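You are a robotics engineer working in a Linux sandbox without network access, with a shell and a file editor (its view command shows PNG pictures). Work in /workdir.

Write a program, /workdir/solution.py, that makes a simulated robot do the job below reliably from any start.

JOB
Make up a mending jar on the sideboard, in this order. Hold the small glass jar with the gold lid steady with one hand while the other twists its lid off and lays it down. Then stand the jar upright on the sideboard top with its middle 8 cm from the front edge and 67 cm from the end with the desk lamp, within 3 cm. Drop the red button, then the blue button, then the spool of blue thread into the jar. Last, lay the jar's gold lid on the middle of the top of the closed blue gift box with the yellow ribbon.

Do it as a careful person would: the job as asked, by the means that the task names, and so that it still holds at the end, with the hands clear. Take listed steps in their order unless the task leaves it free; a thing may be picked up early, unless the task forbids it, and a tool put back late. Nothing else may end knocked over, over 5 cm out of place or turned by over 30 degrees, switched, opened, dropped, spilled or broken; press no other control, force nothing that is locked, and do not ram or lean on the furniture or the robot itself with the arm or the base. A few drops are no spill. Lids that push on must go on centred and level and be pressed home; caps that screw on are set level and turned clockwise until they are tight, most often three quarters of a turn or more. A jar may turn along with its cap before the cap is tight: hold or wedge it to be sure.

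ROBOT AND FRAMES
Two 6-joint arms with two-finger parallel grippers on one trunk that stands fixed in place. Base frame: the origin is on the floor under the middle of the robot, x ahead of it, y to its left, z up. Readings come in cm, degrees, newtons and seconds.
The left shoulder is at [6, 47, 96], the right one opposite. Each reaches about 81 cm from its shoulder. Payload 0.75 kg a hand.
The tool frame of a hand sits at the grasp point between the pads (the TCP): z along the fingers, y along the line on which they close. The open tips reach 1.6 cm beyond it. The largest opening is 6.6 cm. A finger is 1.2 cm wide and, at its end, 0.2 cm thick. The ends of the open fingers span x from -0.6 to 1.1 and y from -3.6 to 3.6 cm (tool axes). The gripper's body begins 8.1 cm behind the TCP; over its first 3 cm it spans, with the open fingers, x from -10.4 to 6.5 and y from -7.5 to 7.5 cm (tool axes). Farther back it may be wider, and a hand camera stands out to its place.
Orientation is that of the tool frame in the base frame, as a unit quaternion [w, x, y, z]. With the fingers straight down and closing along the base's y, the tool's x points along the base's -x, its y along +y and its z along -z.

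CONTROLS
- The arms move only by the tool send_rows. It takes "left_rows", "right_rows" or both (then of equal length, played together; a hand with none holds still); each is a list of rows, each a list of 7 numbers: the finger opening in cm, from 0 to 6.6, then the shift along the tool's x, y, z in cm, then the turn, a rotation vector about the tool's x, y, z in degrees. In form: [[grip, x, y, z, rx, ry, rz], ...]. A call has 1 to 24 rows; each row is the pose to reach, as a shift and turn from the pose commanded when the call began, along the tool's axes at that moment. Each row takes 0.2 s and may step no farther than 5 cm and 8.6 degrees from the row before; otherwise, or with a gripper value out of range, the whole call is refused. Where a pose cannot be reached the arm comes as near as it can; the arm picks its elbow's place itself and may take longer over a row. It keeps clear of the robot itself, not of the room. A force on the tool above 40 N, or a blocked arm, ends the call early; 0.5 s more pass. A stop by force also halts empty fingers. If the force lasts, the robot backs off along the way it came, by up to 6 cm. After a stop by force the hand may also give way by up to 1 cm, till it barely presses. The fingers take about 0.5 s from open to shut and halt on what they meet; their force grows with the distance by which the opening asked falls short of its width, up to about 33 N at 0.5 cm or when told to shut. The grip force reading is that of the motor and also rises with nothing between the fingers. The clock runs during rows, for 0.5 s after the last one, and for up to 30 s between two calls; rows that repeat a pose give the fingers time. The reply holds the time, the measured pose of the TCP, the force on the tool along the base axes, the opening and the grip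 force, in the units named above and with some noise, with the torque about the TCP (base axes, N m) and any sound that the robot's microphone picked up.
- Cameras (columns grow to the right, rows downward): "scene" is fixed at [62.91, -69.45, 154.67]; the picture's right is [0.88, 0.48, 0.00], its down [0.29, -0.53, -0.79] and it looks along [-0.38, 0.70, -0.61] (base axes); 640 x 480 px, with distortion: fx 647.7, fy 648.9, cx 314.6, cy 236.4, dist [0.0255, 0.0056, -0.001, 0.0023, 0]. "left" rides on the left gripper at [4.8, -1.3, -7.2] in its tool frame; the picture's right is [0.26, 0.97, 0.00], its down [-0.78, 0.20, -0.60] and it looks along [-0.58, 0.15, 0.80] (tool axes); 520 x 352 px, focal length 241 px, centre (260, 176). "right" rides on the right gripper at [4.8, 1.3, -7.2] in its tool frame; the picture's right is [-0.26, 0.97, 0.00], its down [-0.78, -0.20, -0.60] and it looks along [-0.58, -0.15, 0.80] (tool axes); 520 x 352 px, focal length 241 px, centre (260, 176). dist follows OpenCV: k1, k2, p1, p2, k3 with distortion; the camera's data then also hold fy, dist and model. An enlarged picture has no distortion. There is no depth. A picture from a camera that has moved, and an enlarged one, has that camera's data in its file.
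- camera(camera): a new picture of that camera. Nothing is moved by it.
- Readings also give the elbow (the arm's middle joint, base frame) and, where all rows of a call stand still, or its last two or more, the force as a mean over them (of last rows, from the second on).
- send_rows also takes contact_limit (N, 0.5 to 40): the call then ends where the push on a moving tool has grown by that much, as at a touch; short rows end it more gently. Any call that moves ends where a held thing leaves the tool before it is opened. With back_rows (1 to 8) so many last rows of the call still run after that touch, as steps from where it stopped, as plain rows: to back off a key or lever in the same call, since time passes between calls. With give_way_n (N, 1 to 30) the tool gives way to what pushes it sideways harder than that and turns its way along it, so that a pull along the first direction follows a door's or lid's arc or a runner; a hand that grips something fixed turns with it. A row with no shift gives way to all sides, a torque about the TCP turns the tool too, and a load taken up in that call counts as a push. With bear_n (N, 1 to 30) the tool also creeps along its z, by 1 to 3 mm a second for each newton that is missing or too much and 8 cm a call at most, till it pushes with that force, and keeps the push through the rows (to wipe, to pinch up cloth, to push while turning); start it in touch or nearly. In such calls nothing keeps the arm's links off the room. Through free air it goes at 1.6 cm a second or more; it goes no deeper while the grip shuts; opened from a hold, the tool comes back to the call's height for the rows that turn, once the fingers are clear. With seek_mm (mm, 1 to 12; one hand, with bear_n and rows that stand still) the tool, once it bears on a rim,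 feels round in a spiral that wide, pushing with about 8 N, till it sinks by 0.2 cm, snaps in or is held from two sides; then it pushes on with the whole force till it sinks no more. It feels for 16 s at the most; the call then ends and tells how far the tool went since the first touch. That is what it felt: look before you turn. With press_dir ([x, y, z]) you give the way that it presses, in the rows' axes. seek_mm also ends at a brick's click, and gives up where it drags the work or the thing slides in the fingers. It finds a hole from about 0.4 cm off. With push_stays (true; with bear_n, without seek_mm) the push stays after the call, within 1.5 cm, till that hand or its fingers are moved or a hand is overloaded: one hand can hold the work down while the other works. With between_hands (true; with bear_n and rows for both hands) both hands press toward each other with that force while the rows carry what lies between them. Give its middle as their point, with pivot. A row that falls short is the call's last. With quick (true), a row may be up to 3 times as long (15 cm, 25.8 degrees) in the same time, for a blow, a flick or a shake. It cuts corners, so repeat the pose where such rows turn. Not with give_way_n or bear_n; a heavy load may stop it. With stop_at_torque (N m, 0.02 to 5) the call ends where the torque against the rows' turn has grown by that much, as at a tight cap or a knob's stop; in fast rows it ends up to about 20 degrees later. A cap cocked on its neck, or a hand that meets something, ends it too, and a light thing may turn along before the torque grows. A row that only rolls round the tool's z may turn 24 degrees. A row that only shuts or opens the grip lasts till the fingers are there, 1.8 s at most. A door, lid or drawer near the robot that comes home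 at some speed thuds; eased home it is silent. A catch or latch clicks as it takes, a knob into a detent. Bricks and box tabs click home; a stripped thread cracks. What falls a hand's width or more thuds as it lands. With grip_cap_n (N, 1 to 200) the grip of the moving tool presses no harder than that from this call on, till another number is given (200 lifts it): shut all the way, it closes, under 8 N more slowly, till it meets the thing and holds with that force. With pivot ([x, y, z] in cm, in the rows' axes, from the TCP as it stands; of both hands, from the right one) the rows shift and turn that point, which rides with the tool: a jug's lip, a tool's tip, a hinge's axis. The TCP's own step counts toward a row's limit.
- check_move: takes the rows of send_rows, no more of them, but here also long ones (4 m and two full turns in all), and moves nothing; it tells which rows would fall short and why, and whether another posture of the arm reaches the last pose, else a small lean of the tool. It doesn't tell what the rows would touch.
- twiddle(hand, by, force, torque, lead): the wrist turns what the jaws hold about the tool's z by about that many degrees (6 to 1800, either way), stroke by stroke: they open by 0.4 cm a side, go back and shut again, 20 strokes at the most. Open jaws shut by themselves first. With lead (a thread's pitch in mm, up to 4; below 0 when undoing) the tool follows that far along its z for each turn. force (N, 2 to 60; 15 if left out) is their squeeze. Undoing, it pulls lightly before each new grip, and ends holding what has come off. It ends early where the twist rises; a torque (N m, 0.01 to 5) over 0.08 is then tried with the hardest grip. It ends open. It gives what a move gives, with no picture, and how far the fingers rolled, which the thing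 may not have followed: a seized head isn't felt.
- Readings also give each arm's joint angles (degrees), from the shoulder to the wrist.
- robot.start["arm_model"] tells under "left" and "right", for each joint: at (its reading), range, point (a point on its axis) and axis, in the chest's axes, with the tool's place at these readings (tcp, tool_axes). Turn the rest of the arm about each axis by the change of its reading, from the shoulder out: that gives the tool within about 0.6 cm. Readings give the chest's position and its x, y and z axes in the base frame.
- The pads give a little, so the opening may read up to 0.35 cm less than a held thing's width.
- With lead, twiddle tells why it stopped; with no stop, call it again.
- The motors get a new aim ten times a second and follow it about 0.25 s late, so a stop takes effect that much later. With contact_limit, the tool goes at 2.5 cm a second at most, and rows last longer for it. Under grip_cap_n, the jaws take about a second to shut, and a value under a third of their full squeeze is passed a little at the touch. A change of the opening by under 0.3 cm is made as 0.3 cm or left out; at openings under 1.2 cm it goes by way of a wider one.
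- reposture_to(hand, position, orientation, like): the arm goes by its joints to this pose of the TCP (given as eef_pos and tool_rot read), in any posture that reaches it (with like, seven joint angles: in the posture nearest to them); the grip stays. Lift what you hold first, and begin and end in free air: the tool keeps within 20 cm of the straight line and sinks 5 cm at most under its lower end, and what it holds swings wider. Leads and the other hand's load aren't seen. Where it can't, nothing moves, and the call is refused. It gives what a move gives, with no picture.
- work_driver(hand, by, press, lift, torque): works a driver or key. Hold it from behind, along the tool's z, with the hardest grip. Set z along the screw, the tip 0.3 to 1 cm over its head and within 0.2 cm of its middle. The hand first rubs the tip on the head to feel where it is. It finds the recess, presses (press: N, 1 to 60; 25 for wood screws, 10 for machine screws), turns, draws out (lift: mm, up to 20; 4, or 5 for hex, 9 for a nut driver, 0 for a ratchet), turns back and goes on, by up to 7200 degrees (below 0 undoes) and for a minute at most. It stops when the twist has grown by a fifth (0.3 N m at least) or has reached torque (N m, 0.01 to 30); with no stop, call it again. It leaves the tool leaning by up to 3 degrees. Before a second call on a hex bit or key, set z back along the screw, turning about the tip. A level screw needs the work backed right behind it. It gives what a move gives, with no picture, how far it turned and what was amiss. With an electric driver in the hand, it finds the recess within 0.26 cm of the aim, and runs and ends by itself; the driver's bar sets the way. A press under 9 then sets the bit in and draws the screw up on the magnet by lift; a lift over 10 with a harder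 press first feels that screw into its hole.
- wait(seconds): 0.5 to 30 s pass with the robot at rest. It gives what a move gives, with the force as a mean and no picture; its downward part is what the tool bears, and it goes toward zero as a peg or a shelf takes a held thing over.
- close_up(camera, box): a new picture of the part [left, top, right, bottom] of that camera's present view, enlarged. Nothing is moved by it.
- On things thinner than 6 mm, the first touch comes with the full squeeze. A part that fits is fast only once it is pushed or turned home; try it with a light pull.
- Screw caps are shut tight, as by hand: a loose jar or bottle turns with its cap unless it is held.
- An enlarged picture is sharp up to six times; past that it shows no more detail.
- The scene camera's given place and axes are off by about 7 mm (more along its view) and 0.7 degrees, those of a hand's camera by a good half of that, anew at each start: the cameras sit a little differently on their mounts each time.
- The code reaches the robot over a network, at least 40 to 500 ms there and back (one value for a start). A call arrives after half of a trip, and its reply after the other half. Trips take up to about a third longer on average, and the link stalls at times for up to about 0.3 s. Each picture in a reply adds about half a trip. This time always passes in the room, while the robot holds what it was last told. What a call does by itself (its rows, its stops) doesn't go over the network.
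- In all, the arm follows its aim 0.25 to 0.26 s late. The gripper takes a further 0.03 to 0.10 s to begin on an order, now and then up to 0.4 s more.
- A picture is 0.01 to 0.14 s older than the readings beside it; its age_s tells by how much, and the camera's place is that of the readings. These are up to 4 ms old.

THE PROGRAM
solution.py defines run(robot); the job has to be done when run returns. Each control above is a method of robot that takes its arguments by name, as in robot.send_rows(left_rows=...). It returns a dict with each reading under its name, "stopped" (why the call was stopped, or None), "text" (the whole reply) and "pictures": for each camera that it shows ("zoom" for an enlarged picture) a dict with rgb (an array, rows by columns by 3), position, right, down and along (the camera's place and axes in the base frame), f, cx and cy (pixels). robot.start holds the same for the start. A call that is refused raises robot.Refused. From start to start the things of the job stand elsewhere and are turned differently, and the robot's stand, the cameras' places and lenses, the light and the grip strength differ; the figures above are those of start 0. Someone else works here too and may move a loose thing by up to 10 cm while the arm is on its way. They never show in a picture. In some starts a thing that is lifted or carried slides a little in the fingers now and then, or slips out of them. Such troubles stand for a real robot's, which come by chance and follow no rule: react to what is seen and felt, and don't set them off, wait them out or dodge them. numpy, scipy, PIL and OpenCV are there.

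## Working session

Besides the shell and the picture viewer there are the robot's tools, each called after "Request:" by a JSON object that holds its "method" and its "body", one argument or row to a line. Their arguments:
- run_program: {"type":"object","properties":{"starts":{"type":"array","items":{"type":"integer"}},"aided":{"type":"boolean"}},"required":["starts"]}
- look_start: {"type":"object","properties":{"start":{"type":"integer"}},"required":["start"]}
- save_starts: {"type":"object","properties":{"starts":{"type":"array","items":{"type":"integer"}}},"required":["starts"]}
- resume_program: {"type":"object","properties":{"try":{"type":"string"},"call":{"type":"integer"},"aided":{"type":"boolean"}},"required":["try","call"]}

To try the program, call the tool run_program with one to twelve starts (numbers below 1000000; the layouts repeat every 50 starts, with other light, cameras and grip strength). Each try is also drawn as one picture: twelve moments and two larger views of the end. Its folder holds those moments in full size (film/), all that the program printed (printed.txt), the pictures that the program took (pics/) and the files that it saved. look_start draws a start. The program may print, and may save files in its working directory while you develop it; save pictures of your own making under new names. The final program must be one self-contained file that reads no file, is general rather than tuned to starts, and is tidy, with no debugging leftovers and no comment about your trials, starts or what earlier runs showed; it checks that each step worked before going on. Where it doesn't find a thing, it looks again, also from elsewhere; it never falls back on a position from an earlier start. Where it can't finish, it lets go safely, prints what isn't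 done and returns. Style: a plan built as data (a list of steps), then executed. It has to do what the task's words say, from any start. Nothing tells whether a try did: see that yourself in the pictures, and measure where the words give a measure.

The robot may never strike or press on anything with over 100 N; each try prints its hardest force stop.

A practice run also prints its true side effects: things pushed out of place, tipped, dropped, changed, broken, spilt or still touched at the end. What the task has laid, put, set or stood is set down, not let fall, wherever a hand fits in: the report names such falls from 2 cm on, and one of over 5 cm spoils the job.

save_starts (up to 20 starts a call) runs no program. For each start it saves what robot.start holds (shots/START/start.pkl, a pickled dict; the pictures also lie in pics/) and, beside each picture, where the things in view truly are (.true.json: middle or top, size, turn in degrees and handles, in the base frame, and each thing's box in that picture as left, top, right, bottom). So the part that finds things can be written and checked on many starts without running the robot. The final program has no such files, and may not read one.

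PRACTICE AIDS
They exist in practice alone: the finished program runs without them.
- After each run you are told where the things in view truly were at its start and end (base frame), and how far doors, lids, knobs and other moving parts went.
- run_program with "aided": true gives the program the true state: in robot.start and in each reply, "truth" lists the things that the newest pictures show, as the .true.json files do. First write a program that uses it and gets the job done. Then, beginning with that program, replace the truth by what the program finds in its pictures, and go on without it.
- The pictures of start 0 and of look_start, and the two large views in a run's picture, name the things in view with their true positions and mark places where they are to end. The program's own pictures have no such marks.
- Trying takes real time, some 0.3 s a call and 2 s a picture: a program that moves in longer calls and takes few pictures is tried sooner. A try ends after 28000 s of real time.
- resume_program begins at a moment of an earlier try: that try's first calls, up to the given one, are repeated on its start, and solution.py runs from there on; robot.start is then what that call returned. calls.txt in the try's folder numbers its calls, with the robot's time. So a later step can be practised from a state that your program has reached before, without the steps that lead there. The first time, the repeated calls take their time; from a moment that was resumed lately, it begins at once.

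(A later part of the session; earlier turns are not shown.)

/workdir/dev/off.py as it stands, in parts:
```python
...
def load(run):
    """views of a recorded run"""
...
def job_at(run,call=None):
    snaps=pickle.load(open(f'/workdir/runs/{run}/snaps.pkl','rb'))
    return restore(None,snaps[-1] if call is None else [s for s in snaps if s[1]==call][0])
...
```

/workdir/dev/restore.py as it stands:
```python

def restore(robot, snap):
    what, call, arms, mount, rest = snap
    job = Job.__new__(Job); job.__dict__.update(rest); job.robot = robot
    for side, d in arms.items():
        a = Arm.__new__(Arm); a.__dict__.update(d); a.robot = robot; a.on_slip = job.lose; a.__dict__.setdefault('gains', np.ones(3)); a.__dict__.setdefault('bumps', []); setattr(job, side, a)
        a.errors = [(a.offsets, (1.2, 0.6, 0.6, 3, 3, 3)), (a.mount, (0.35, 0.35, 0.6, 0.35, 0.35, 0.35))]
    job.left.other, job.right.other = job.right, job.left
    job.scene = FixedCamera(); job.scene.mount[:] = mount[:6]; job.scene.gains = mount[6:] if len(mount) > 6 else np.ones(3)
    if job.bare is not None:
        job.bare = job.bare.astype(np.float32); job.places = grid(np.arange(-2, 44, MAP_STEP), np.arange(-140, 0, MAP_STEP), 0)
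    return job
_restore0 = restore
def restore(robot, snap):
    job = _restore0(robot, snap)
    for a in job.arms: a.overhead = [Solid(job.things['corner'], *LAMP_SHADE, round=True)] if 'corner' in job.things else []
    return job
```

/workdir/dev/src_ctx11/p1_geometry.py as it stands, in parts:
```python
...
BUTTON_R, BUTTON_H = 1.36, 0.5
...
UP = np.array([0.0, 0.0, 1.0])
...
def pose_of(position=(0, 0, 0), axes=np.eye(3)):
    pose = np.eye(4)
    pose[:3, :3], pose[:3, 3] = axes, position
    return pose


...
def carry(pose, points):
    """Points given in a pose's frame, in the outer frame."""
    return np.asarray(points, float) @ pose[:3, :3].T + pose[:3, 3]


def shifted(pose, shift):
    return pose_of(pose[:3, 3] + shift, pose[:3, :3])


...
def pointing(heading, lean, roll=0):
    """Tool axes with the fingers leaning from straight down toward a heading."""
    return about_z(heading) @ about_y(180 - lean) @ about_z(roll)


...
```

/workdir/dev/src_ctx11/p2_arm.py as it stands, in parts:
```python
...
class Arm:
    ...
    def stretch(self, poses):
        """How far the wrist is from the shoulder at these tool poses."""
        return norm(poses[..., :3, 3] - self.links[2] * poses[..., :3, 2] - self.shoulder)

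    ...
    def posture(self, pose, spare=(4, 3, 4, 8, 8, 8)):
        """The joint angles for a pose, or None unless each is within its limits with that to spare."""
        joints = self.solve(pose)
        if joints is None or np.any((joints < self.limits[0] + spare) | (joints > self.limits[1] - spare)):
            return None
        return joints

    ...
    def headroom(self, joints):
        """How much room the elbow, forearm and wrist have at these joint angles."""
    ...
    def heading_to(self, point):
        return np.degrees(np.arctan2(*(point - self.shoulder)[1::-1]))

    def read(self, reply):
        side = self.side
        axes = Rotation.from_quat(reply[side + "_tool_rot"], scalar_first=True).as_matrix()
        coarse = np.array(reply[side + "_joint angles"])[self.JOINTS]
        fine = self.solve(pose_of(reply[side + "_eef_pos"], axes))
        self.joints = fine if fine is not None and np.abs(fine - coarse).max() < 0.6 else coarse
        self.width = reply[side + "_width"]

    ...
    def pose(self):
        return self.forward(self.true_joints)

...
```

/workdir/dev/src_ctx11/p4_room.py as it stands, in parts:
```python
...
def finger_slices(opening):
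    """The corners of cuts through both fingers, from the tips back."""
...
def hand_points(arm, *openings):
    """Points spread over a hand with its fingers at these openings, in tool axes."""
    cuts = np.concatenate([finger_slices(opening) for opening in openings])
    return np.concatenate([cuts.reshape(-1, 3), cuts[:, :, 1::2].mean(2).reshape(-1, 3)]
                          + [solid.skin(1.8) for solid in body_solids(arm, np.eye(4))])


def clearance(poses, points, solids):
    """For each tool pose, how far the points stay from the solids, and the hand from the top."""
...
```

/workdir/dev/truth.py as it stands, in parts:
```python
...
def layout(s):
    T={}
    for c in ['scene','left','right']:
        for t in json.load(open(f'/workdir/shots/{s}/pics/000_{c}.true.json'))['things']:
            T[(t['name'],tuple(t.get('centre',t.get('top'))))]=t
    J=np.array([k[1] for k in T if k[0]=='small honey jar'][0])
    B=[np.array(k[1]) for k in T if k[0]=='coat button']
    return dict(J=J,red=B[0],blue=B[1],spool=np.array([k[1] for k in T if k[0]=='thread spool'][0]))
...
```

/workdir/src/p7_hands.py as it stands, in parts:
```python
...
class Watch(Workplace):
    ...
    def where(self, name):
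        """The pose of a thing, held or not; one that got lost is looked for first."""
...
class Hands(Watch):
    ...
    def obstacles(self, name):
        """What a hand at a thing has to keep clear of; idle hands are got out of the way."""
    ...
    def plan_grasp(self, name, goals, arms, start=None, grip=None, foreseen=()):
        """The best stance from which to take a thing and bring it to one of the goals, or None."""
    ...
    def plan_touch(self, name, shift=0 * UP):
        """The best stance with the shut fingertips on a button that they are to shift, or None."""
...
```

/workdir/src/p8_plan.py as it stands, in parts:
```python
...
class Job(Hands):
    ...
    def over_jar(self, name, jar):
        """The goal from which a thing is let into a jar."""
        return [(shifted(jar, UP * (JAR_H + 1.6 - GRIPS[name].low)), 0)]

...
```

Request:
{"method": "run_program", "body": {
  "starts": [98,148,198,91,141],
  "aided": true
}}

```text
start 98: the program ran to its end; ended at 474 s after 289 calls; force stops 0; side effects: none; picture: runs/056_start98/film.png
truly, at the start (base frame, cm): small honey jar middle [45.0, 8.0, 95.5], turned -90.0 degrees; sideboard top top [49.8, -9.0, 80.0], turned -90.0 degrees; coat button middle [39.9, -11.8, 80.2], turned 53.0 degrees; jar small top [45.0, 8.0, 92.7], turned -90.0 degrees; coat button middle [50.0, -2.1, 80.2], turned -150.0 degrees; thread spool middle [30.4, -10.8, 82.1], turned -123.0 degrees; small honey jar lid middle [45.0, 8.0, 98.2], turned -90.0 degrees; gift box lid middle [45.0, 8.0, 89.7], turned -90.0 degrees; gift box middle [45.0, 8.0, 84.8], turned -90.0 degrees; coin middle [36.0, -21.0, 80.1], turned -90.0 degrees; coin middle [34.0, -25.0, 80.1], turned -90.0 degrees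; cash box key middle [48.9, -18.1, 83.6], turned to 0.0 degrees (shut 0.0, open 90.0); coin middle [36.0, -29.0, 80.1], turned -90.0 degrees; cash box lid middle [57.8, -18.0, 87.6], turned to -0.0 degrees (shut 0.0, open 105.0); coin middle [34.0, -33.0, 80.1], turned -90.0 degrees; twenty pence till key middle [41.0, -45.8, 93.4], slid to -0.0 (shut 0.0, open 0.4)
truly, at the end (base frame, cm): small honey jar middle [37.0, -5.8, 83.2], turned -119.0 degrees; sideboard top top [49.8, -9.0, 80.0], turned -90.0 degrees; coat button middle [37.0, -5.8, 80.6], turned 35.0 degrees; jar small top [37.0, -5.8, 80.4], turned -119.0 degrees; thread spool middle [36.9, -5.7, 83.5], turned -131.0 degrees; small honey jar lid middle [45.2, 8.1, 92.9], turned 130.0 degrees; gift box lid middle [45.0, 8.0, 89.7], turned -90.0 degrees; twenty pence till key middle [41.0, -45.8, 93.4], slid to -0.0 (shut 0.0, open 0.4); fifty pence till key middle [41.0, -51.4, 93.4], slid to -0.0 (shut 0.0, open 0.4); coin middle [34.0, -33.0, 80.1], turned -90.0 degrees; coin middle [34.0, -25.0, 80.1], turned -90.0 degrees; coin middle [36.0, -29.0, 80.1], turned -90.0 degrees; one pound fifty till key middle [41.0, -57.0, 93.4], slid to -0.0 (shut 0.0, open 0.4); coin middle [36.0, -21.0, 80.1], turned -90.0 degrees; clear till key middle [41.0, -62.6, 93.4], slid to -0.0 (shut 0.0, open 0.4)
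truly, parts that move: cash box key turns from 0 (shut) to 90 (open) degrees: 0 at the start, 0 to 0 on the way, 0 at the end; cash box lid turns from 0 (shut) to 105 (open) degrees: -0 at the start, -0 to -0 on the way, -0 at the end; twenty pence till key slides from 0 (shut) to 4 (open) mm: -0 at the start, -0 to -0 on the way, -0 at the end; fifty pence till key slides from 0 (shut) to 4 (open) mm: -0 at the start, -0 to -0 on the way, -0 at the end; one pound fifty till key slides from 0 (shut) to 4 (open) mm: -0 at the start, -0 to -0 on the way, -0 at the end; clear till key slides from 0 (shut) to 4 (open) mm: -0 at the start, -0 to -0 on the way, -0 at the end; top sideboard drawer slides from 0 (shut) to 308 (open) mm: 0 at the start, 0 to 0 on the way, 0 at the end; till drawer slides from 0 (shut) to 150 (open) mm: 0 at the start, 0 to 0 on the way, 0 at the end
drop the red button into the jar: the red button has been moved
drop the blue button into the jar: no hand can get at the blue button

start 148: the program ran to its end; ended at 503 s after 280 calls; force stops 0; side effects: none; picture: runs/056_start148/film.png
truly, at the start (base frame, cm): small honey jar middle [45.0, 8.0, 95.5], turned -90.0 degrees; sideboard top top [49.8, -9.0, 80.0], turned -90.0 degrees; coat button middle [39.9, -11.8, 80.2], turned 53.0 degrees; jar small top [45.0, 8.0, 92.7], turned -90.0 degrees; coat button middle [50.0, -2.1, 80.2], turned -150.0 degrees; thread spool middle [30.4, -10.8, 82.1], turned -123.0 degrees; small honey jar lid middle [45.0, 8.0, 98.2], turned -90.0 degrees; gift box lid middle [45.0, 8.0, 89.7], turned -90.0 degrees; gift box middle [45.0, 8.0, 84.8], turned -90.0 degrees; coin middle [36.0, -21.0, 80.1], turned -90.0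 degrees; coin middle [34.0, -25.0, 80.1], turned -90.0 degrees; cash box key middle [48.9, -18.1, 83.6], turned to 0.0 degrees (shut 0.0, open 90.0); coin middle [36.0, -29.0, 80.1], turned -90.0 degrees; cash box lid middle [57.7, -18.0, 87.6], turned to -0.0 degrees (shut 0.0, open 105.0); coin middle [34.0, -33.0, 80.1], turned -90.0 degrees; twenty pence till key middle [41.0, -45.8, 93.4], slid to -0.0 (shut 0.0, open 0.4)
truly, at the end (base frame, cm): small honey jar middle [36.4, -5.2, 83.2], turned -118.0 degrees; sideboard top top [49.8, -9.0, 80.0], turned -90.0 degrees; coat button middle [36.4, -5.3, 80.6], turned 23.0 degrees; jar small top [36.4, -5.2, 80.4], turned -118.0 degrees; thread spool middle [36.0, -5.5, 83.5], turned -111.0 degrees; small honey jar lid middle [45.0, 8.2, 92.9], turned -127.0 degrees; gift box lid middle [45.0, 8.0, 89.7], turned -90.0 degrees; twenty pence till key middle [41.0, -45.8, 93.4], slid to -0.0 (shut 0.0, open 0.4); fifty pence till key middle [41.0, -51.4, 93.4], slid to -0.0 (shut 0.0, open 0.4); coin middle [34.0, -33.0, 80.1], turned -90.0 degrees; coin middle [34.0, -25.0, 80.1], turned -90.0 degrees; coin middle [36.0, -29.0, 80.1], turned -90.0 degrees; one pound fifty till key middle [41.0, -57.0, 93.4], slid to -0.0 (shut 0.0, open 0.4); coin middle [36.0, -21.0, 80.1], turned -90.0 degrees; clear till key middle [41.0, -62.6, 93.4], slid to -0.0 (shut 0.0, open 0.4)
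truly, parts that move: cash box key turns from 0 (shut) to 90 (open) degrees: 0 at the start, 0 to 0 on the way, 0 at the end; cash box lid turns from 0 (shut) to 105 (open) degrees: -0 at the start, -0 to -0 on the way, -0 at the end; twenty pence till key slides from 0 (shut) to 4 (open) mm: -0 at the start, -0 to -0 on the way, -0 at the end; fifty pence till key slides from 0 (shut) to 4 (open) mm: -0 at the start, -0 to -0 on the way, -0 at the end; one pound fifty till key slides from 0 (shut) to 4 (open) mm: -0 at the start, -0 to -0 on the way, -0 at the end; clear till key slides from 0 (shut) to 4 (open) mm: -0 at the start, -0 to -0 on the way, -0 at the end; desk lamp switch slides from 0 (shut) to 2 (open) mm: -0 at the start, -0 to -0 on the way, -0 at the end; top sideboard drawer slides from 0 (shut) to 308 (open) mm: 0 at the start, 0 to 0 on the way, 0 at the end
drop the blue button into the jar: no hand can get at the blue button

start 198: the program ran to its end; ended at 523 s after 285 calls; force stops 0; side effects: none; picture: runs/056_start198/film.png
truly, at the start (base frame, cm): small honey jar middle [45.0, 8.0, 95.5], turned -90.0 degrees; sideboard top top [49.8, -9.0, 80.0], turned -90.0 degrees; coat button middle [39.9, -11.8, 80.2], turned 53.0 degrees; jar small top [45.0, 8.0, 92.7], turned -90.0 degrees; coat button middle [50.0, -2.1, 80.2], turned -150.0 degrees; thread spool middle [30.4, -10.8, 82.1], turned -123.0 degrees; small honey jar lid middle [45.0, 8.0, 98.2], turned -90.0 degrees; gift box lid middle [45.0, 8.0, 89.7], turned -90.0 degrees; gift box middle [45.0, 8.0, 84.8], turned -90.0 degrees; coin middle [36.0, -21.0, 80.1], turned -90.0 degrees; coin middle [34.0, -25.0, 80.1], turned -90.0 degrees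; cash box key middle [48.9, -18.1, 83.6], turned to 0.0 degrees (shut 0.0, open 90.0); coin middle [36.0, -29.0, 80.1], turned -90.0 degrees; cash box lid middle [57.8, -18.0, 87.6], turned to -0.0 degrees (shut 0.0, open 105.0); coin middle [34.0, -33.0, 80.1], turned -90.0 degrees; twenty pence till key middle [41.0, -45.8, 93.4], slid to -0.0 (shut 0.0, open 0.4)
truly, at the end (base frame, cm): small honey jar middle [35.3, -5.8, 83.2], turned -137.0 degrees; sideboard top top [49.8, -9.0, 80.0], turned -90.0 degrees; coat button middle [35.3, -5.8, 80.6], turned 65.0 degrees; jar small top [35.3, -5.8, 80.4], turned -137.0 degrees; thread spool middle [35.3, -6.1, 83.5], turned -130.0 degrees; small honey jar lid middle [44.9, 7.9, 92.9], turned -119.0 degrees; gift box lid middle [45.0, 8.0, 89.7], turned -90.0 degrees; twenty pence till key middle [41.0, -45.8, 93.4], slid to -0.0 (shut 0.0, open 0.4); fifty pence till key middle [41.0, -51.4, 93.4], slid to -0.0 (shut 0.0, open 0.4); coin middle [34.0, -33.0, 80.1], turned -90.0 degrees; coin middle [34.0, -25.0, 80.1], turned -90.0 degrees; coin middle [36.0, -29.0, 80.1], turned -90.0 degrees; one pound fifty till key middle [41.0, -57.0, 93.4], slid to -0.0 (shut 0.0, open 0.4); coin middle [36.0, -21.0, 80.1], turned -90.0 degrees; clear till key middle [41.0, -62.6, 93.4], slid to -0.0 (shut 0.0, open 0.4)
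truly, parts that move: cash box key turns from 0 (shut) to 90 (open) degrees: 0 at the start, 0 to 0 on the way, 0 at the end; cash box lid turns from 0 (shut) to 105 (open) degrees: -0 at the start, -0 to -0 on the way, -0 at the end; twenty pence till key slides from 0 (shut) to 4 (open) mm: -0 at the start, -0 to -0 on the way, -0 at the end; fifty pence till key slides from 0 (shut) to 4 (open) mm: -0 at the start, -0 to -0 on the way, -0 at the end; one pound fifty till key slides from 0 (shut) to 4 (open) mm: -0 at the start, -0 to -0 on the way, -0 at the end; clear till key slides from 0 (shut) to 4 (open) mm: -0 at the start, -0 to -0 on the way, -0 at the end; desk lamp switch slides from 0 (shut) to 2 (open) mm: -0 at the start, -0 to -0 on the way, -0 at the end; top sideboard drawer slides from 0 (shut) to 308 (open) mm: 0 at the start, 0 to 0 on the way, 0 at the end
drop the red button into the jar: the red button has been moved
drop the blue button into the jar: no hand can get at the blue button
drop the blue button into the jar: no hand can get at the blue button

start 91: the program ran to its end; ended at 284 s after 139 calls; force stops 0; side effects: none; picture: runs/056_start91/film.png
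truly, at the start (base frame, cm): small honey jar middle [50.0, 8.0, 95.5], turned -90.0 degrees; sideboard top top [54.8, -9.0, 80.0], turned -90.0 degrees; coat button middle [60.0, 4.3, 80.2], turned 27.0 degrees; jar small top [50.0, 8.0, 92.7], turned -90.0 degrees; coat button middle [35.7, -5.4, 80.2], turned -150.0 degrees; thread spool middle [49.0, -14.1, 82.1], turned 169.0 degrees; small honey jar lid middle [50.0, 8.0, 98.2], turned -90.0 degrees; gift box lid middle [50.0, 8.0, 89.7], turned -90.0 degrees; coin middle [41.0, -21.0, 80.1], turned -90.0 degrees; gift box middle [50.0, 8.0, 84.8], turned -90.0 degrees; coin middle [39.0, -25.0, 80.1], turned -90.0 degrees; coin middle [41.0, -29.0, 80.1], turned -90.0 degrees; cash box key middle [53.9, -18.1, 83.6], turned to 0.0 degrees (shut 0.0, open 90.0); coin middle [39.0, -33.0, 80.1], turned -90.0 degrees
truly, at the end (base frame, cm): small honey jar middle [43.1, -6.4, 83.2], turned -111.0 degrees; sideboard top top [54.8, -9.0, 80.0], turned -90.0 degrees; coat button middle [60.0, 4.3, 80.2], turned 27.0 degrees; jar small top [43.1, -6.4, 80.4], turned -111.0 degrees; coat button middle [35.7, -5.4, 80.2], turned -150.0 degrees; thread spool middle [49.0, -14.1, 82.1], turned 169.0 degrees; small honey jar lid middle [47.7, -24.6, 80.8], turned 141.0 degrees; gift box lid middle [50.0, 8.0, 89.7], turned -90.0 degrees; twenty pence till key middle [46.0, -45.8, 93.4], slid to -0.0 (shut 0.0, open 0.4); fifty pence till key middle [46.0, -51.4, 93.4], slid to -0.0 (shut 0.0, open 0.4); coin middle [39.0, -33.0, 80.1], turned -90.0 degrees; coin middle [39.0, -25.0, 80.1], turned -90.0 degrees; coin middle [41.0, -29.0, 80.1], turned -90.0 degrees; coin middle [41.0, -21.0, 80.1], turned -90.0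 degrees; one pound fifty till key middle [46.0, -57.0, 93.4], slid to -0.0 (shut 0.0, open 0.4)
truly, parts that move: cash box key turns from 0 (shut) to 90 (open) degrees: 0 at the start, 0 to 0 on the way, 0 at the end; fifty pence till key slides from 0 (shut) to 4 (open) mm: -0 at the start, -0 to -0 on the way, -0 at the end; one pound fifty till key slides from 0 (shut) to 4 (open) mm: -0 at the start, -0 to -0 on the way, -0 at the end; desk lamp switch slides from 0 (shut) to 2 (open) mm: -0 at the start, -0 to -0 on the way, -0 at the end; twenty pence till key slides from 0 (shut) to 4 (open) mm: -0 at the start, -0 to -0 on the way, -0 at the end; cash box lid turns from 0 (shut) to 105 (open) degrees: -0 at the start, -0 to -0 on the way, -0 at the end; top sideboard drawer slides from 0 (shut) to 308 (open) mm: 0 at the start, 0 to 0 on the way, 0 at the end
drop the red button into the jar: no hand can get at the red button
drop the red button into the jar: no hand can get at the red button
drop the red button into the jar: no hand can get at the red button
drop the red button into the jar: no hand can get at the red button
drop the red button into the jar: no hand can get at the red button
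drop the red button into the jar: no hand can get at the red button
drop the red button into the jar: no hand can get at the red button
Not done: drop the red button into the jar; drop the blue button into the jar; drop the spool into the jar; lay the lid on the gift box; draw the hands clear

start 141: the program ran to its end; ended at 286 s after 137 calls; force stops 0; side effects: none; picture: runs/056_start141/film.png
truly, at the start (base frame, cm): small honey jar middle [50.0, 8.0, 95.5], turned -90.0 degrees; sideboard top top [54.8, -9.0, 80.0], turned -90.0 degrees; coat button middle [60.0, 4.3, 80.2], turned 27.0 degrees; jar small top [50.0, 8.0, 92.7], turned -90.0 degrees; coat button middle [35.7, -5.4, 80.2], turned -150.0 degrees; thread spool middle [49.0, -14.1, 82.1], turned 169.0 degrees; small honey jar lid middle [50.0, 8.0, 98.2], turned -90.0 degrees; gift box lid middle [50.0, 8.0, 89.7], turned -90.0 degrees; coin middle [41.0, -21.0, 80.1], turned -90.0 degrees; coin middle [39.0, -25.0, 80.1], turned -90.0 degrees; coin middle [41.0, -29.0, 80.1], turned -90.0 degrees; cash box key middle [53.9, -18.1, 83.6], turned to 0.0 degrees (shut 0.0, open 90.0); coin middle [39.0, -33.0, 80.1], turned -90.0 degrees
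truly, at the end (base frame, cm): small honey jar middle [42.8, -6.2, 83.2], turned -110.0 degrees; sideboard top top [54.8, -9.0, 80.0], turned -90.0 degrees; coat button middle [60.0, 4.3, 80.2], turned 27.0 degrees; jar small top [42.8, -6.2, 80.4], turned -110.0 degrees; coat button middle [35.7, -5.4, 80.2], turned -150.0 degrees; thread spool middle [49.0, -14.1, 82.1], turned 169.0 degrees; small honey jar lid middle [47.6, -26.2, 80.8], turned 131.0 degrees; gift box lid middle [50.0, 8.0, 89.7], turned -90.0 degrees; twenty pence till key middle [46.0, -45.8, 93.4], slid to -0.0 (shut 0.0, open 0.4); fifty pence till key middle [46.0, -51.4, 93.4], slid to -0.0 (shut 0.0, open 0.4); coin middle [39.0, -33.0, 80.1], turned -90.0 degrees; coin middle [39.0, -25.0, 80.1], turned -90.0 degrees; coin middle [41.0, -29.0, 80.1], turned -90.0 degrees; coin middle [41.0, -21.0, 80.1], turned -90.0 degrees; one pound fifty till key middle [46.0, -57.0, 93.4], slid to -0.0 (shut 0.0, open 0.4)
truly, parts that move: cash box key turns from 0 (shut) to 90 (open) degrees: 0 at the start, 0 to 0 on the way, 0 at the end; fifty pence till key slides from 0 (shut) to 4 (open) mm: -0 at the start, -0 to -0 on the way, -0 at the end; one pound fifty till key slides from 0 (shut) to 4 (open) mm: -0 at the start, -0 to -0 on the way, -0 at the end; desk lamp switch slides from 0 (shut) to 2 (open) mm: -0 at the start, -0 to -0 on the way, -0 at the end; twenty pence till key slides from 0 (shut) to 4 (open) mm: -0 at the start, -0 to -0 on the way, -0 at the end; cash box lid turns from 0 (shut) to 105 (open) degrees: -0 at the start, -0 to -0 on the way, -0 at the end; top sideboard drawer slides from 0 (shut) to 308 (open) mm: 0 at the start, 0 to 0 on the way, 0 at the end
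drop the red button into the jar: no hand can get at the red button
drop the red button into the jar: no hand can get at the red button
drop the red button into the jar: no hand can get at the red button
drop the red button into the jar: no hand can get at the red button
drop the red button into the jar: no hand can get at the red button
drop the red button into the jar: no hand can get at the red button
drop the red button into the jar: no hand can get at the red button
Not done: drop the red button into the jar; drop the blue button into the jar; drop the spool into the jar; lay the lid on the gift box; draw the hands clear
```

```bash
cd /workdir; for s in 91 98 198; do echo == $s; grep -E "^(==|ahead|drag|touch plan|TROUBLE|pick (red|blue)|width)" runs/056_start$s/dbg.txt | cut -c1-190 | head -34; done; cat dev/u15.py
```

```text
== 91
== survey the sideboard 0
== see that the small things can be got at 42
ahead red button -inf
ahead blue button 1.67
ahead spool 1.75
== hold the jar steady 42
width 5.46 [ 0.02 -0.04  0.24]
== twist its lid off 67
== lay the lid down 85
== stand the jar on its spot 104
width 5.47 [ 0.07 -0.03 -0.04]
== drop the red button into the jar 138
touch plan None -inf
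TROUBLE no hand can get at the red button 138
== drop the red button into the jar 138
touch plan None -inf
TROUBLE no hand can get at the red button 138
== drop the red button into the jar 138
touch plan None -inf
TROUBLE no hand can get at the red button 138
== drop the red button into the jar 138
touch plan None -inf
TROUBLE no hand can get at the red button 138
== drop the red button into the jar 138
touch plan None -inf
TROUBLE no hand can get at the red button 138
== drop the red button into the jar 138
touch plan None -inf
TROUBLE no hand can get at the red button 138
== drop the red button into the jar 138
touch plan None -inf
TROUBLE no hand can get at the red button 138
== 98
== survey the sideboard 0
== see that the small things can be got at 43
ahead red button 1.62
ahead blue button -inf
ahead spool 2.77
== hold the jar steady 43
width 5.55 [-0.1  -0.04  0.04]
== twist its lid off 64
== lay the lid down 82
== stand the jar on its spot 98
width 5.52 [ 0.07 -0.01 -0.19]
== drop the red button into the jar 128
pick red button ('right', array([ 39.52, -11.53,  81.6 ]), np.float64(4.0), 4.4, np.float64(1.7), np.float64(0.33), array([ 0.02, -0.07,  1.  ]))
TROUBLE the red button has been moved 136
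== drop the red button into the jar 136
pick red button ('right', array([ 32.73, -16.02,  81.55]), np.float64(0.0), 4.4, np.float64(1.6), np.float64(0.18), array([-0., -0.,  1.]))
width 2.64 [ 0.19 -0.11 -0.  ]
== drop the blue button into the jar 170
touch plan ('right', array([ 0.27,  0.29, -0.92]), np.float64(0.9567209467098863), np.float64(0.2844031830056476)) -inf
TROUBLE no hand can get at the blue button 170
== drop the blue button into the jar 170
touch plan ('right', array([ 0.27,  0.29, -0.92]), np.float64(1.230614869218762), np.float64(0.2887018736226029)) -inf
drag 1 [-10.17 -14.87   0.  ]
pick blue button ('right', array([ 39.77, -16.67,  81.55]), np.float64(0.0), 4.4, np.float64(2.0), np.float64(0.07), array([-0., -0.,  1.]))
width 2.64 [ 0.05 -0.11 -0.02]
== drop the spool into the jar 226
width 2.48 [ 0.11  0.05 -0.08]
== lay the lid on the gift box 255
width 5.05 [-0.02 -0.08 -0.15]
== draw the hands clear 287
== 198
== survey the sideboard 0
== see that the small things can be got at 44
ahead red button 1.61
ahead blue button -inf
ahead spool 2.35
== hold the jar steady 44
width 5.51 [ 0.02 -0.   -0.06]
== twist its lid off 64
== lay the lid down 81
== stand the jar on its spot 97
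width 5.51 [ 0.09  0.06 -0.07]
== drop the red button into the jar 131
pick red button ('right', array([ 39.42, -11.52,  81.55]), np.float64(0.0), 4.4, np.float64(1.7), np.float64(0.28), array([ 0., -0.,  1.]))
TROUBLE the red button has been moved 139
== drop the red button into the jar 139
pick red button ('right', array([46.04, -8.45, 81.65]), np.float64(8.0), 4.4, np.float64(1.7), np.float64(0.28), array([-0.14, -0.  ,  0.99]))
width 2.65 [ 0.16 -0.08  0.02]
== drop the blue button into the jar 165
touch plan ('right', array([ 0.32,  0.29, -0.9 ]), np.float64(0.9435719900433065), np.float64(0.18737573964058882)) -inf
TROUBLE no hand can get at the blue button 165
== drop the blue button into the jar 165
touch plan ('right', array([ 0.32,  0.28, -0.91]), np.float64(1.2670465360104146), np.float64(0.19176822089493514)) -inf
TROUBLE no hand can get at the blue button 165
== drop the blue button into the jar 165
touch plan ('right', array([ 0.31,  0.29, -0.9 ]), np.float64(1.5865147726641313), np.float64(0.19131109263377555)) -inf
drag 1 [-11.21 -11.34   0.  ]
pick blue button ('right', array([ 38.47, -13.24,  81.72]), np.float64(16.0), 4.4, np.float64(1.9), np.float64(0.14), array([-0.18, -0.21,  0.96]))
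width 2.65 [ 0.16 -0.08  0.09]
== drop the spool into the jar 222
width 2.62 [0.08 0.02 0.1 ]
== lay the lid on the gift box 249
width 4.96 [-0.01 -0.05 -0.14]
== draw the hands clear 283
# mock of the red button's step for places behind the gift box: u15.py part parts
import sys;A=sys.argv[1:];sys.argv=sys.argv[:1]
exec(open('/workdir/dev/mc.py').read())
ATTEMPTS=4
cases=[(J,r) for J in ((40,8),(40,13),(40,18),(45,13),(45,18),(50,18),(40,3)) for r in ((9.6,-3),(10,-6.2),(10,-9.8),(12,-3),(12,-6.5),(12.5,-10),(14,-4))
       if norm(np.add(J,r)-(6,47))<float(A[2])]
if len(A)>3: cases=eval(A[3])
base={}
for k,(J,r) in enumerate(cases):
    if k%int(A[1])!=int(A[0]): continue
    if J not in base:
        job=make(np.array(J,float),[np.array(r),np.array((-4,-22.)),np.array((-13,-22.))])
        with contextlib.redirect_stdout(io.StringIO()): execute(job,PLAN[2:6])
        base[J]=job
    job=copy.deepcopy(base[J]);job.notes=[];job.things['red button']=pose_of((*np.add(J,r),80));t=time.time();out=io.StringIO()
    with contextlib.redirect_stdout(out): execute(job,PLAN[6:7])
    print('FAIL' if 'Not done' in out.getvalue() else 'ok',J,r,f'd{norm(np.add(J,r)-(6,47)):.0f}',*job.notes,f'H{job.left.least:.1f} {time.time()-t:.0f}s',*dict.fromkeys(l[32:] for l in out.getvalue().split('\n') if l.startswith('drop')),flush=True)
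```

Request:
{"method": "save_starts", "body": {
  "starts": [68,118,168,218,268]
}}

```text
start 68: the simulator could not run this start; take another
shots/118: start.pkl, pics/000_scene.true.json, pics/000_right.true.json, pics/000_left.true.json
start 168: the simulator could not run this start; take another
shots/218: start.pkl, pics/000_scene.true.json, pics/000_right.true.json, pics/000_left.true.json
shots/268: start.pkl, pics/000_scene.true.json, pics/000_right.true.json, pics/000_left.true.json
```

View /workdir/runs/056_start91/film.png

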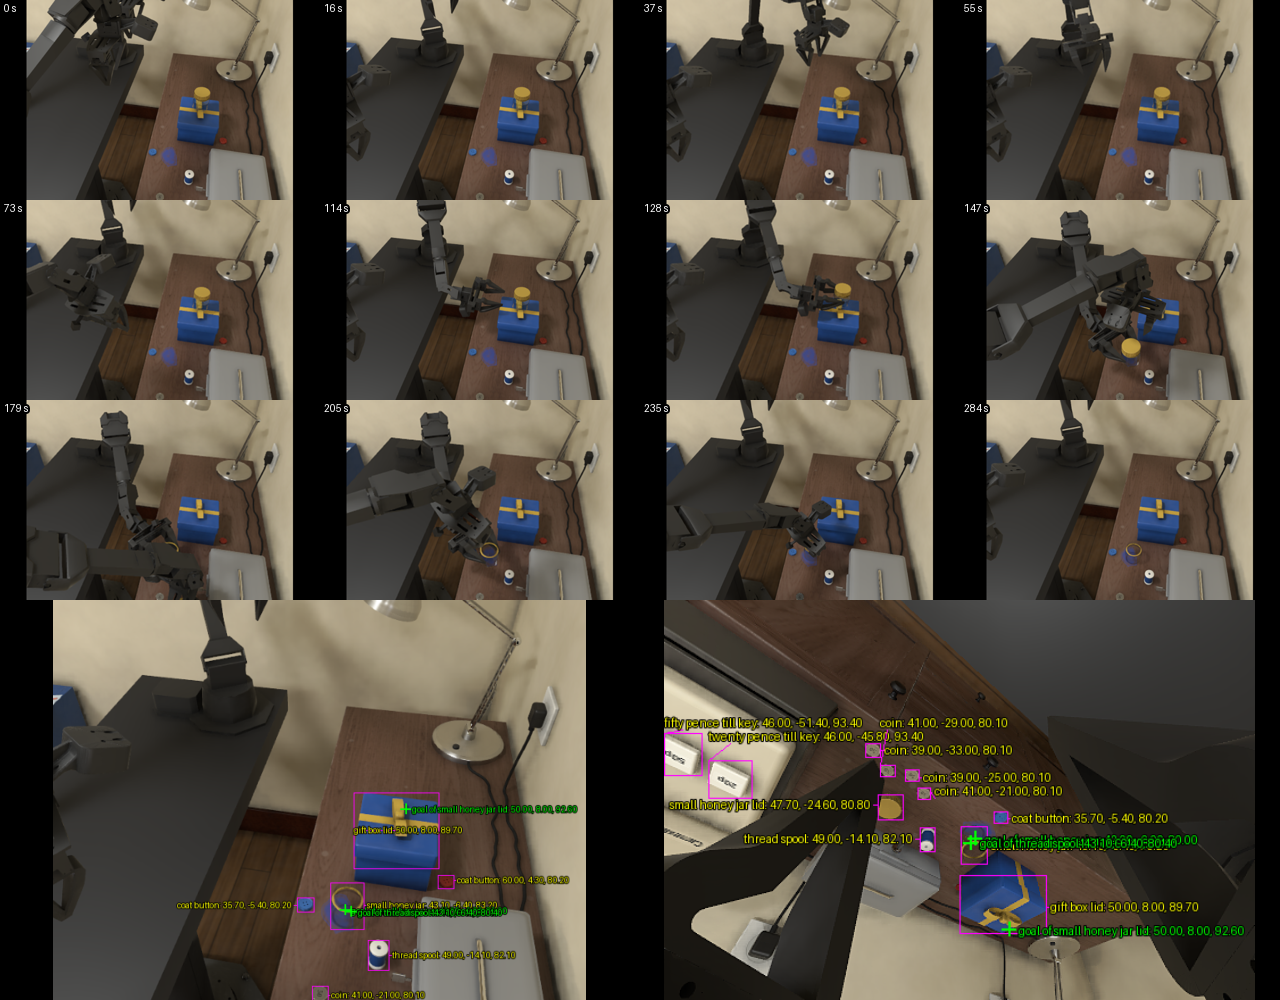

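```bash
cd /workdir && python3 - <<'E'
import json,glob
seen={}
for s in (118,218,268):
  for f in glob.glob(f'shots/{s}/pics/*.true.json'):
    for t in json.load(open(f)):
        n=t.get('name') or t.get('thing')
        if any(k in str(n) for k in('button','spool','honey jar')): seen[(n,tuple(t.get('middle',())))]=1
print(*seen,sep='\n')
E
cat dev/truth.py | head -30; cat dev/mc.py
cat > dev/u26.py <<'E'
exec(open('/workdir/dev/off.py').read())
from scipy.optimize import differential_evolution as de
job=job_at('056_start91',138);name='red button';D=lambda *a:None
print({k:v[:3,3] for k,v in job.things.items()})
tips=finger_slices(0)[:,0].reshape(-1,3)
def best(arm,solids,top,maxs,rad):
    pts=hand_points(arm,0)
    def pose_(x):
        p=pose_of(top,pointing(*x[:3]));c=carry(p,tips);low=c[c[:,2]<c[:,2].min()+0.1]
        return shifted(p,top+(x[3]*np.cos(x[4]),x[3]*np.sin(x[4]),0)-low.mean(0))
    def f(x):
        p=pose_(x);s=arm.stretch(p)
        if s>maxs: return 5+s-maxs
        j=arm.posture(p)
        if j is None: return 5
        return -min(clearance([p],pts,solids)[0],arm.headroom(j)+.8)
    h=arm.heading_to(top)
    r=de(f,[(h-70,h+70),(20,85),(-180,180),(0,rad),(-4,4)],popsize=18,maxiter=45,seed=1,polish=False)
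    return f'{arm.side} room {-r.fun:.2f} {r.x} stretch {arm.stretch(pose_(r.x)):.1f}'
if __name__=='__main__':
  top=job.where(name)[:3,3]+BUTTON_H*UP
  for arm in job.arms:
    for maxs,rad in((58.8,.01),(58.8,.9),(59.8,.9)):
        print(maxs,rad,best(arm,job.obstacles(name),top,maxs,rad),flush=True)
E
time python3 dev/u26.py
```

```text
import json,pickle,numpy as np
def layout(s):
    T={}
    for c in ['scene','left','right']:
        for t in json.load(open(f'/workdir/shots/{s}/pics/000_{c}.true.json'))['things']:
            T[(t['name'],tuple(t.get('centre',t.get('top'))))]=t
    J=np.array([k[1] for k in T if k[0]=='small honey jar'][0])
    B=[np.array(k[1]) for k in T if k[0]=='coat button']
    return dict(J=J,red=B[0],blue=B[1],spool=np.array([k[1] for k in T if k[0]=='thread spool'][0]))
STARTS=[s for s in range(30) if s!=18]
# kinematic mock: python3 dev/mc.py first last  (random layouts)
exec(open('/workdir/dev/off.py').read())
import copy,io,contextlib
LINES=[]
def D(*a): LINES.append(a)
BASE=job_at('024_start70',42);BJ=BASE.things['gift box'][:3,3].copy()
SEEN=[layout(s) for s in STARTS]
def send(s,aims):
    s.aim=aims[-1];s.joints=s.aim-s.trail*s.STICTION-s.offsets;s.ncalls+=1;s.least=min([s.least]+[s.headroom(a-s.trail*s.STICTION) for a in aims])
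    if not s.holds: s.width=s.grip
def set_grip(s,o):
    s.grip=o;s.width=s.next_width if o==0 and s.next_width else o;s.next_width=0;return s.width
if os.environ.get('FULL'): Arm.wipe=lambda s,sh:s.move(shifted(s.pose,sh),.5)
Arm.send=send;Arm.set_grip=set_grip;Arm.touch_down=lambda s,t:s.settle(t);Arm.next_width=0;Arm.ncalls=0
class Mock(Job):
    def look(s,o): return None
    def observe(s,v,n): return s.where(n)
    def notice_moves(s,*v): return []
    def check_grasp(s,v): pass
    def shows_in_jar(s,v,n): return True
    def survey(s): pass
    def clings(s,v,n): return False
    def close_in(s,st,n):
        r=Job.close_in(s,st,n);st.arm.next_width=st.openings[-1] if len(st.openings)>1 else 5.1*(st.openings[0]>0);return r
    def try_lid(s): s.right.move(backed(s.right.pose,1.8))
    def pick(s,st,n): s.notes.append(f'{n[:4]}:{st.arm.side[0]}{st.room:.1f}' if st else n[:4]+':NONE');return Job.pick(s,st,n)
    def drag(s,st,n,sh): s.notes.append(f'DRAG:{st.arm.side[0]}{st.room:.1f}{np.round(sh[:2],1).tolist()}');return Job.drag(s,st,n,sh)
def make(J,rel):
    job=copy.deepcopy(BASE);job.__class__=Mock;job.notes=[]
    class RB: Refused=KeyboardInterrupt;log=[]
    job.robot=RB
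    for a in job.arms:
        a.offsets[:]=0;a.aim=a.joints.copy();a.trail=np.zeros(6)
    J=np.r_[J[:2],80.]
    job.things={'gift box':pose_of(J),'closed jar':pose_of(J+BOW_H*UP),'corner':pose_of(J+(-16.1,52.7,0)),'cash box':pose_of(J+(13.1,-26,0)),'till':pose_of(J+(3,-65,0))}
    for a in job.arms: a.overhead=[Solid(job.things['corner'],*LAMP_SHADE,round=True)];a.least=9
    for n,p in zip(SMALL_THINGS,rel): job.things[n]=pose_of(J+(*p[:2],0))
    P=carry(job.things['corner'],job.places)-J;b=np.ones(P.shape[:2],np.float32)
    for c in ((-9,-29),(-11,-33),(-9,-37),(-11,-41)): b[norm(P[...,:2]-c)<1.3]=0
    b[(P[...,0]>17)|(P[...,0]<-16)]=0;job.bare=b
    return job
def draw_layout(seed):
    g=np.random.default_rng(seed)
    while True:
        L=SEEN[g.integers(len(SEEN))];J=L['J'];rel=[]
        for k,n in enumerate(('red','blue','spool')):
            M=SEEN[g.integers(len(SEEN))];p=(M[n]-M['J'])[:2]
            if p[0]>5: J=M['J']
            rel.append(p+g.normal(size=2)*1.5)
        box=lambda p,lo,hi:norm(np.maximum(np.maximum(np.array(lo)-p,p-hi),0))
        if all(norm(rel[i]-rel[j])>5 for i in range(3) for j in range(i)) and all(box(p,(-7,-7),(7,7))>2.5 and box(p,(4.8,-38),(21,-13.7))>2.9+(k==2) and (k<2 or box(p,(1,-26),(5,-26))>1.8) and norm(p-(-8,-14))>4.6 and p[0]>-15 and min(norm(p-c) for c in ((-9,-29),(-11,-33),(-9,-37)))>3 for k,p in enumerate(rel)): return J,rel
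def trial(J,rel,tag=''):
    job=make(J,rel);t=time.time();out=io.StringIO();LINES.clear()
    global ATTEMPTS;ATTEMPTS=2
    with contextlib.redirect_stdout(out): execute(job,PLAN[1:])
    msg=list(dict.fromkeys(l for l in out.getvalue().split('\n') if l and not l.startswith('Not done')))
    print(tag,'FAIL' if 'Not done' in out.getvalue() else 'ok',J[:2].astype(int),np.round(rel,1).tolist(),' '.join(job.notes),f'H{job.left.least:.1f} {time.time()-t:.0f}s',*msg,flush=True)
    return job
if __name__=='__main__' and len(sys.argv)>2:
    for seed in range(int(sys.argv[1]),int(sys.argv[2])): trial(*draw_layout(seed),seed)
{'gift box': array([49.92,  8.  , 80.  ]), 'red button': array([59.8 ,  4.19, 80.  ]), 'spool': array([ 48.9 , -14.15,  80.  ]), 'blue button': array([35.6 , -5.45, 80.  ]), 'corner': array([34.05, 60.2 , 80.  ]), 'cash box': array([ 62.97, -17.97,  80.  ]), 'till': array([ 50.54, -57.38,  80.  ]), 'lid': array([ 47.64, -24.72,  80.  ]), 'jar': array([42.99, -6.57, 80.  ])}
58.8 0.01 left room -0.95 [-70.43  38.42 -64.29   0.01  -3.52] stretch 58.6
58.8 0.9 left room -0.82 [ -83.1    52.23 -111.77    0.76   -0.1 ] stretch 58.7
59.8 0.9 left room -0.80 [ -83.66   51.89 -111.14    0.82    0.21] stretch 58.8
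58.8 0.01 right room -0.72 [ 63.81  53.36 -82.08   0.    -0.02] stretch 58.3
58.8 0.9 right room -0.68 [ 66.64  54.52 -72.34   0.3    2.14] stretch 58.6
59.8 0.9 right room -0.69 [ 67.    54.22 -72.35   0.38   2.28] stretch 58.6Traceback (most recent call last):
  File "<stdin>", line 6, in <module>
AttributeError: 'str' object has no attribute 'get'

real	0m24.782s
user	0m24.649s
sys	0m0.092s
```

```bash
cd /workdir && python3 - <<'E'
import sys;sys.path.insert(0,'dev')
from truth import *
for s in (118,218,268):
    try: print(s,layout(s))
    except Exception as e: print(s,e)
E
cat > dev/u27.py <<'E'
src=open('/workdir/dev/u26.py').read().split("if __name__")[0];exec(src)
box0=job.things['gift box'].copy();goals=job.over_jar(name,job.where('jar'))
for sh in eval(sys.argv[1]):
    job.things['gift box']=shifted(box0,(*sh,0));t=time.time()
    g=job.plan_grasp(name,goals,job.arms);tc=job.plan_touch(name)
    f=lambda s:s and f'{s.arm.side} room {s.room:.1f} cost {s.cost:.1f} z {s.pose[:3,2]}'
    print(sh,'grasp',f(g),'| touch',f(tc),f'{time.time()-t:.0f}s',flush=True)
E
python3 dev/u27.py "[(0,2),(0,4),(0,6),(0,9),(0,12),(-2,0),(-4,0),(-6,0)]" | tail -n +2 > /tmp/a.txt & python3 dev/u27.py "[(-3,3),(-2,2),(-2,4),(-4,4),(-6,6),(0,-3),(-3,-3),(-4,2)]" | tail -n +2 > /tmp/b.txt; wait; cat /tmp/a.txt /tmp/b.txt
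```

```text
118 {'J': array([45. ,  8. , 95.5]), 'red': array([43.8, -5.4, 80.2]), 'blue': array([ 46.9, -12.7,  80.2]), 'spool': array([ 39.9, -18.4,  82.1])}
218 {'J': array([45. ,  8. , 95.5]), 'red': array([43.8, -5.4, 80.2]), 'blue': array([ 46.9, -12.7,  80.2]), 'spool': array([ 39.9, -18.4,  82.1])}
268 {'J': array([45. ,  8. , 95.5]), 'red': array([43.8, -5.4, 80.2]), 'blue': array([ 46.9, -12.7,  80.2]), 'spool': array([ 39.9, -18.4,  82.1])}
(0, 2) grasp None | touch None 5s
(0, 4) grasp None | touch right room 1.0 cost 0.8 z [ 0.53  0.52 -0.67] 3s
(0, 6) grasp None | touch right room 1.6 cost 0.8 z [ 0.62  0.43 -0.65] 3s
(0, 9) grasp None | touch left room 1.6 cost 0.7 z [ 0.75  0.03 -0.66] 4s
(0, 12) grasp left room 1.3 cost 1.1 z [ 0.69  0.   -0.72] | touch left room 1.6 cost 0.3 z [ 0.72 -0.2  -0.67] 5s
(-2, 0) grasp None | touch None 5s
(-4, 0) grasp None | touch left room 1.0 cost 0.8 z [ 0.08 -0.75 -0.66] 2s
(-6, 0) grasp left room 0.5 cost 2.1 z [ 0.07 -0.83 -0.56] | touch left room 1.7 cost 0.6 z [ 0.19 -0.69 -0.69] 3s
(-3, 3) grasp None | touch right room 0.6 cost 0.9 z [ 0.5   0.58 -0.64] 3s
(-2, 2) grasp None | touch right room 0.2 cost 0.9 z [ 0.44  0.61 -0.65] 2s
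(-2, 4) grasp None | touch right room 1.1 cost 0.9 z [ 0.56  0.53 -0.63] 3s
(-4, 4) grasp None | touch right room 1.0 cost 0.8 z [ 0.53  0.53 -0.66] 3s
(-6, 6) grasp left room 0.4 cost 0.9 z [ 0.57 -0.15 -0.81] | touch left room 1.6 cost 0.6 z [ 0.21 -0.68 -0.7 ] 4s
(0, -3) grasp None | touch None 4s
(-3, -3) grasp None | touch left room 1.2 cost 0.9 z [ 0.08 -0.76 -0.65] 3s
(-4, 2) grasp None | touch left room 0.9 cost 0.8 z [ 0.07 -0.75 -0.66] 3s
```

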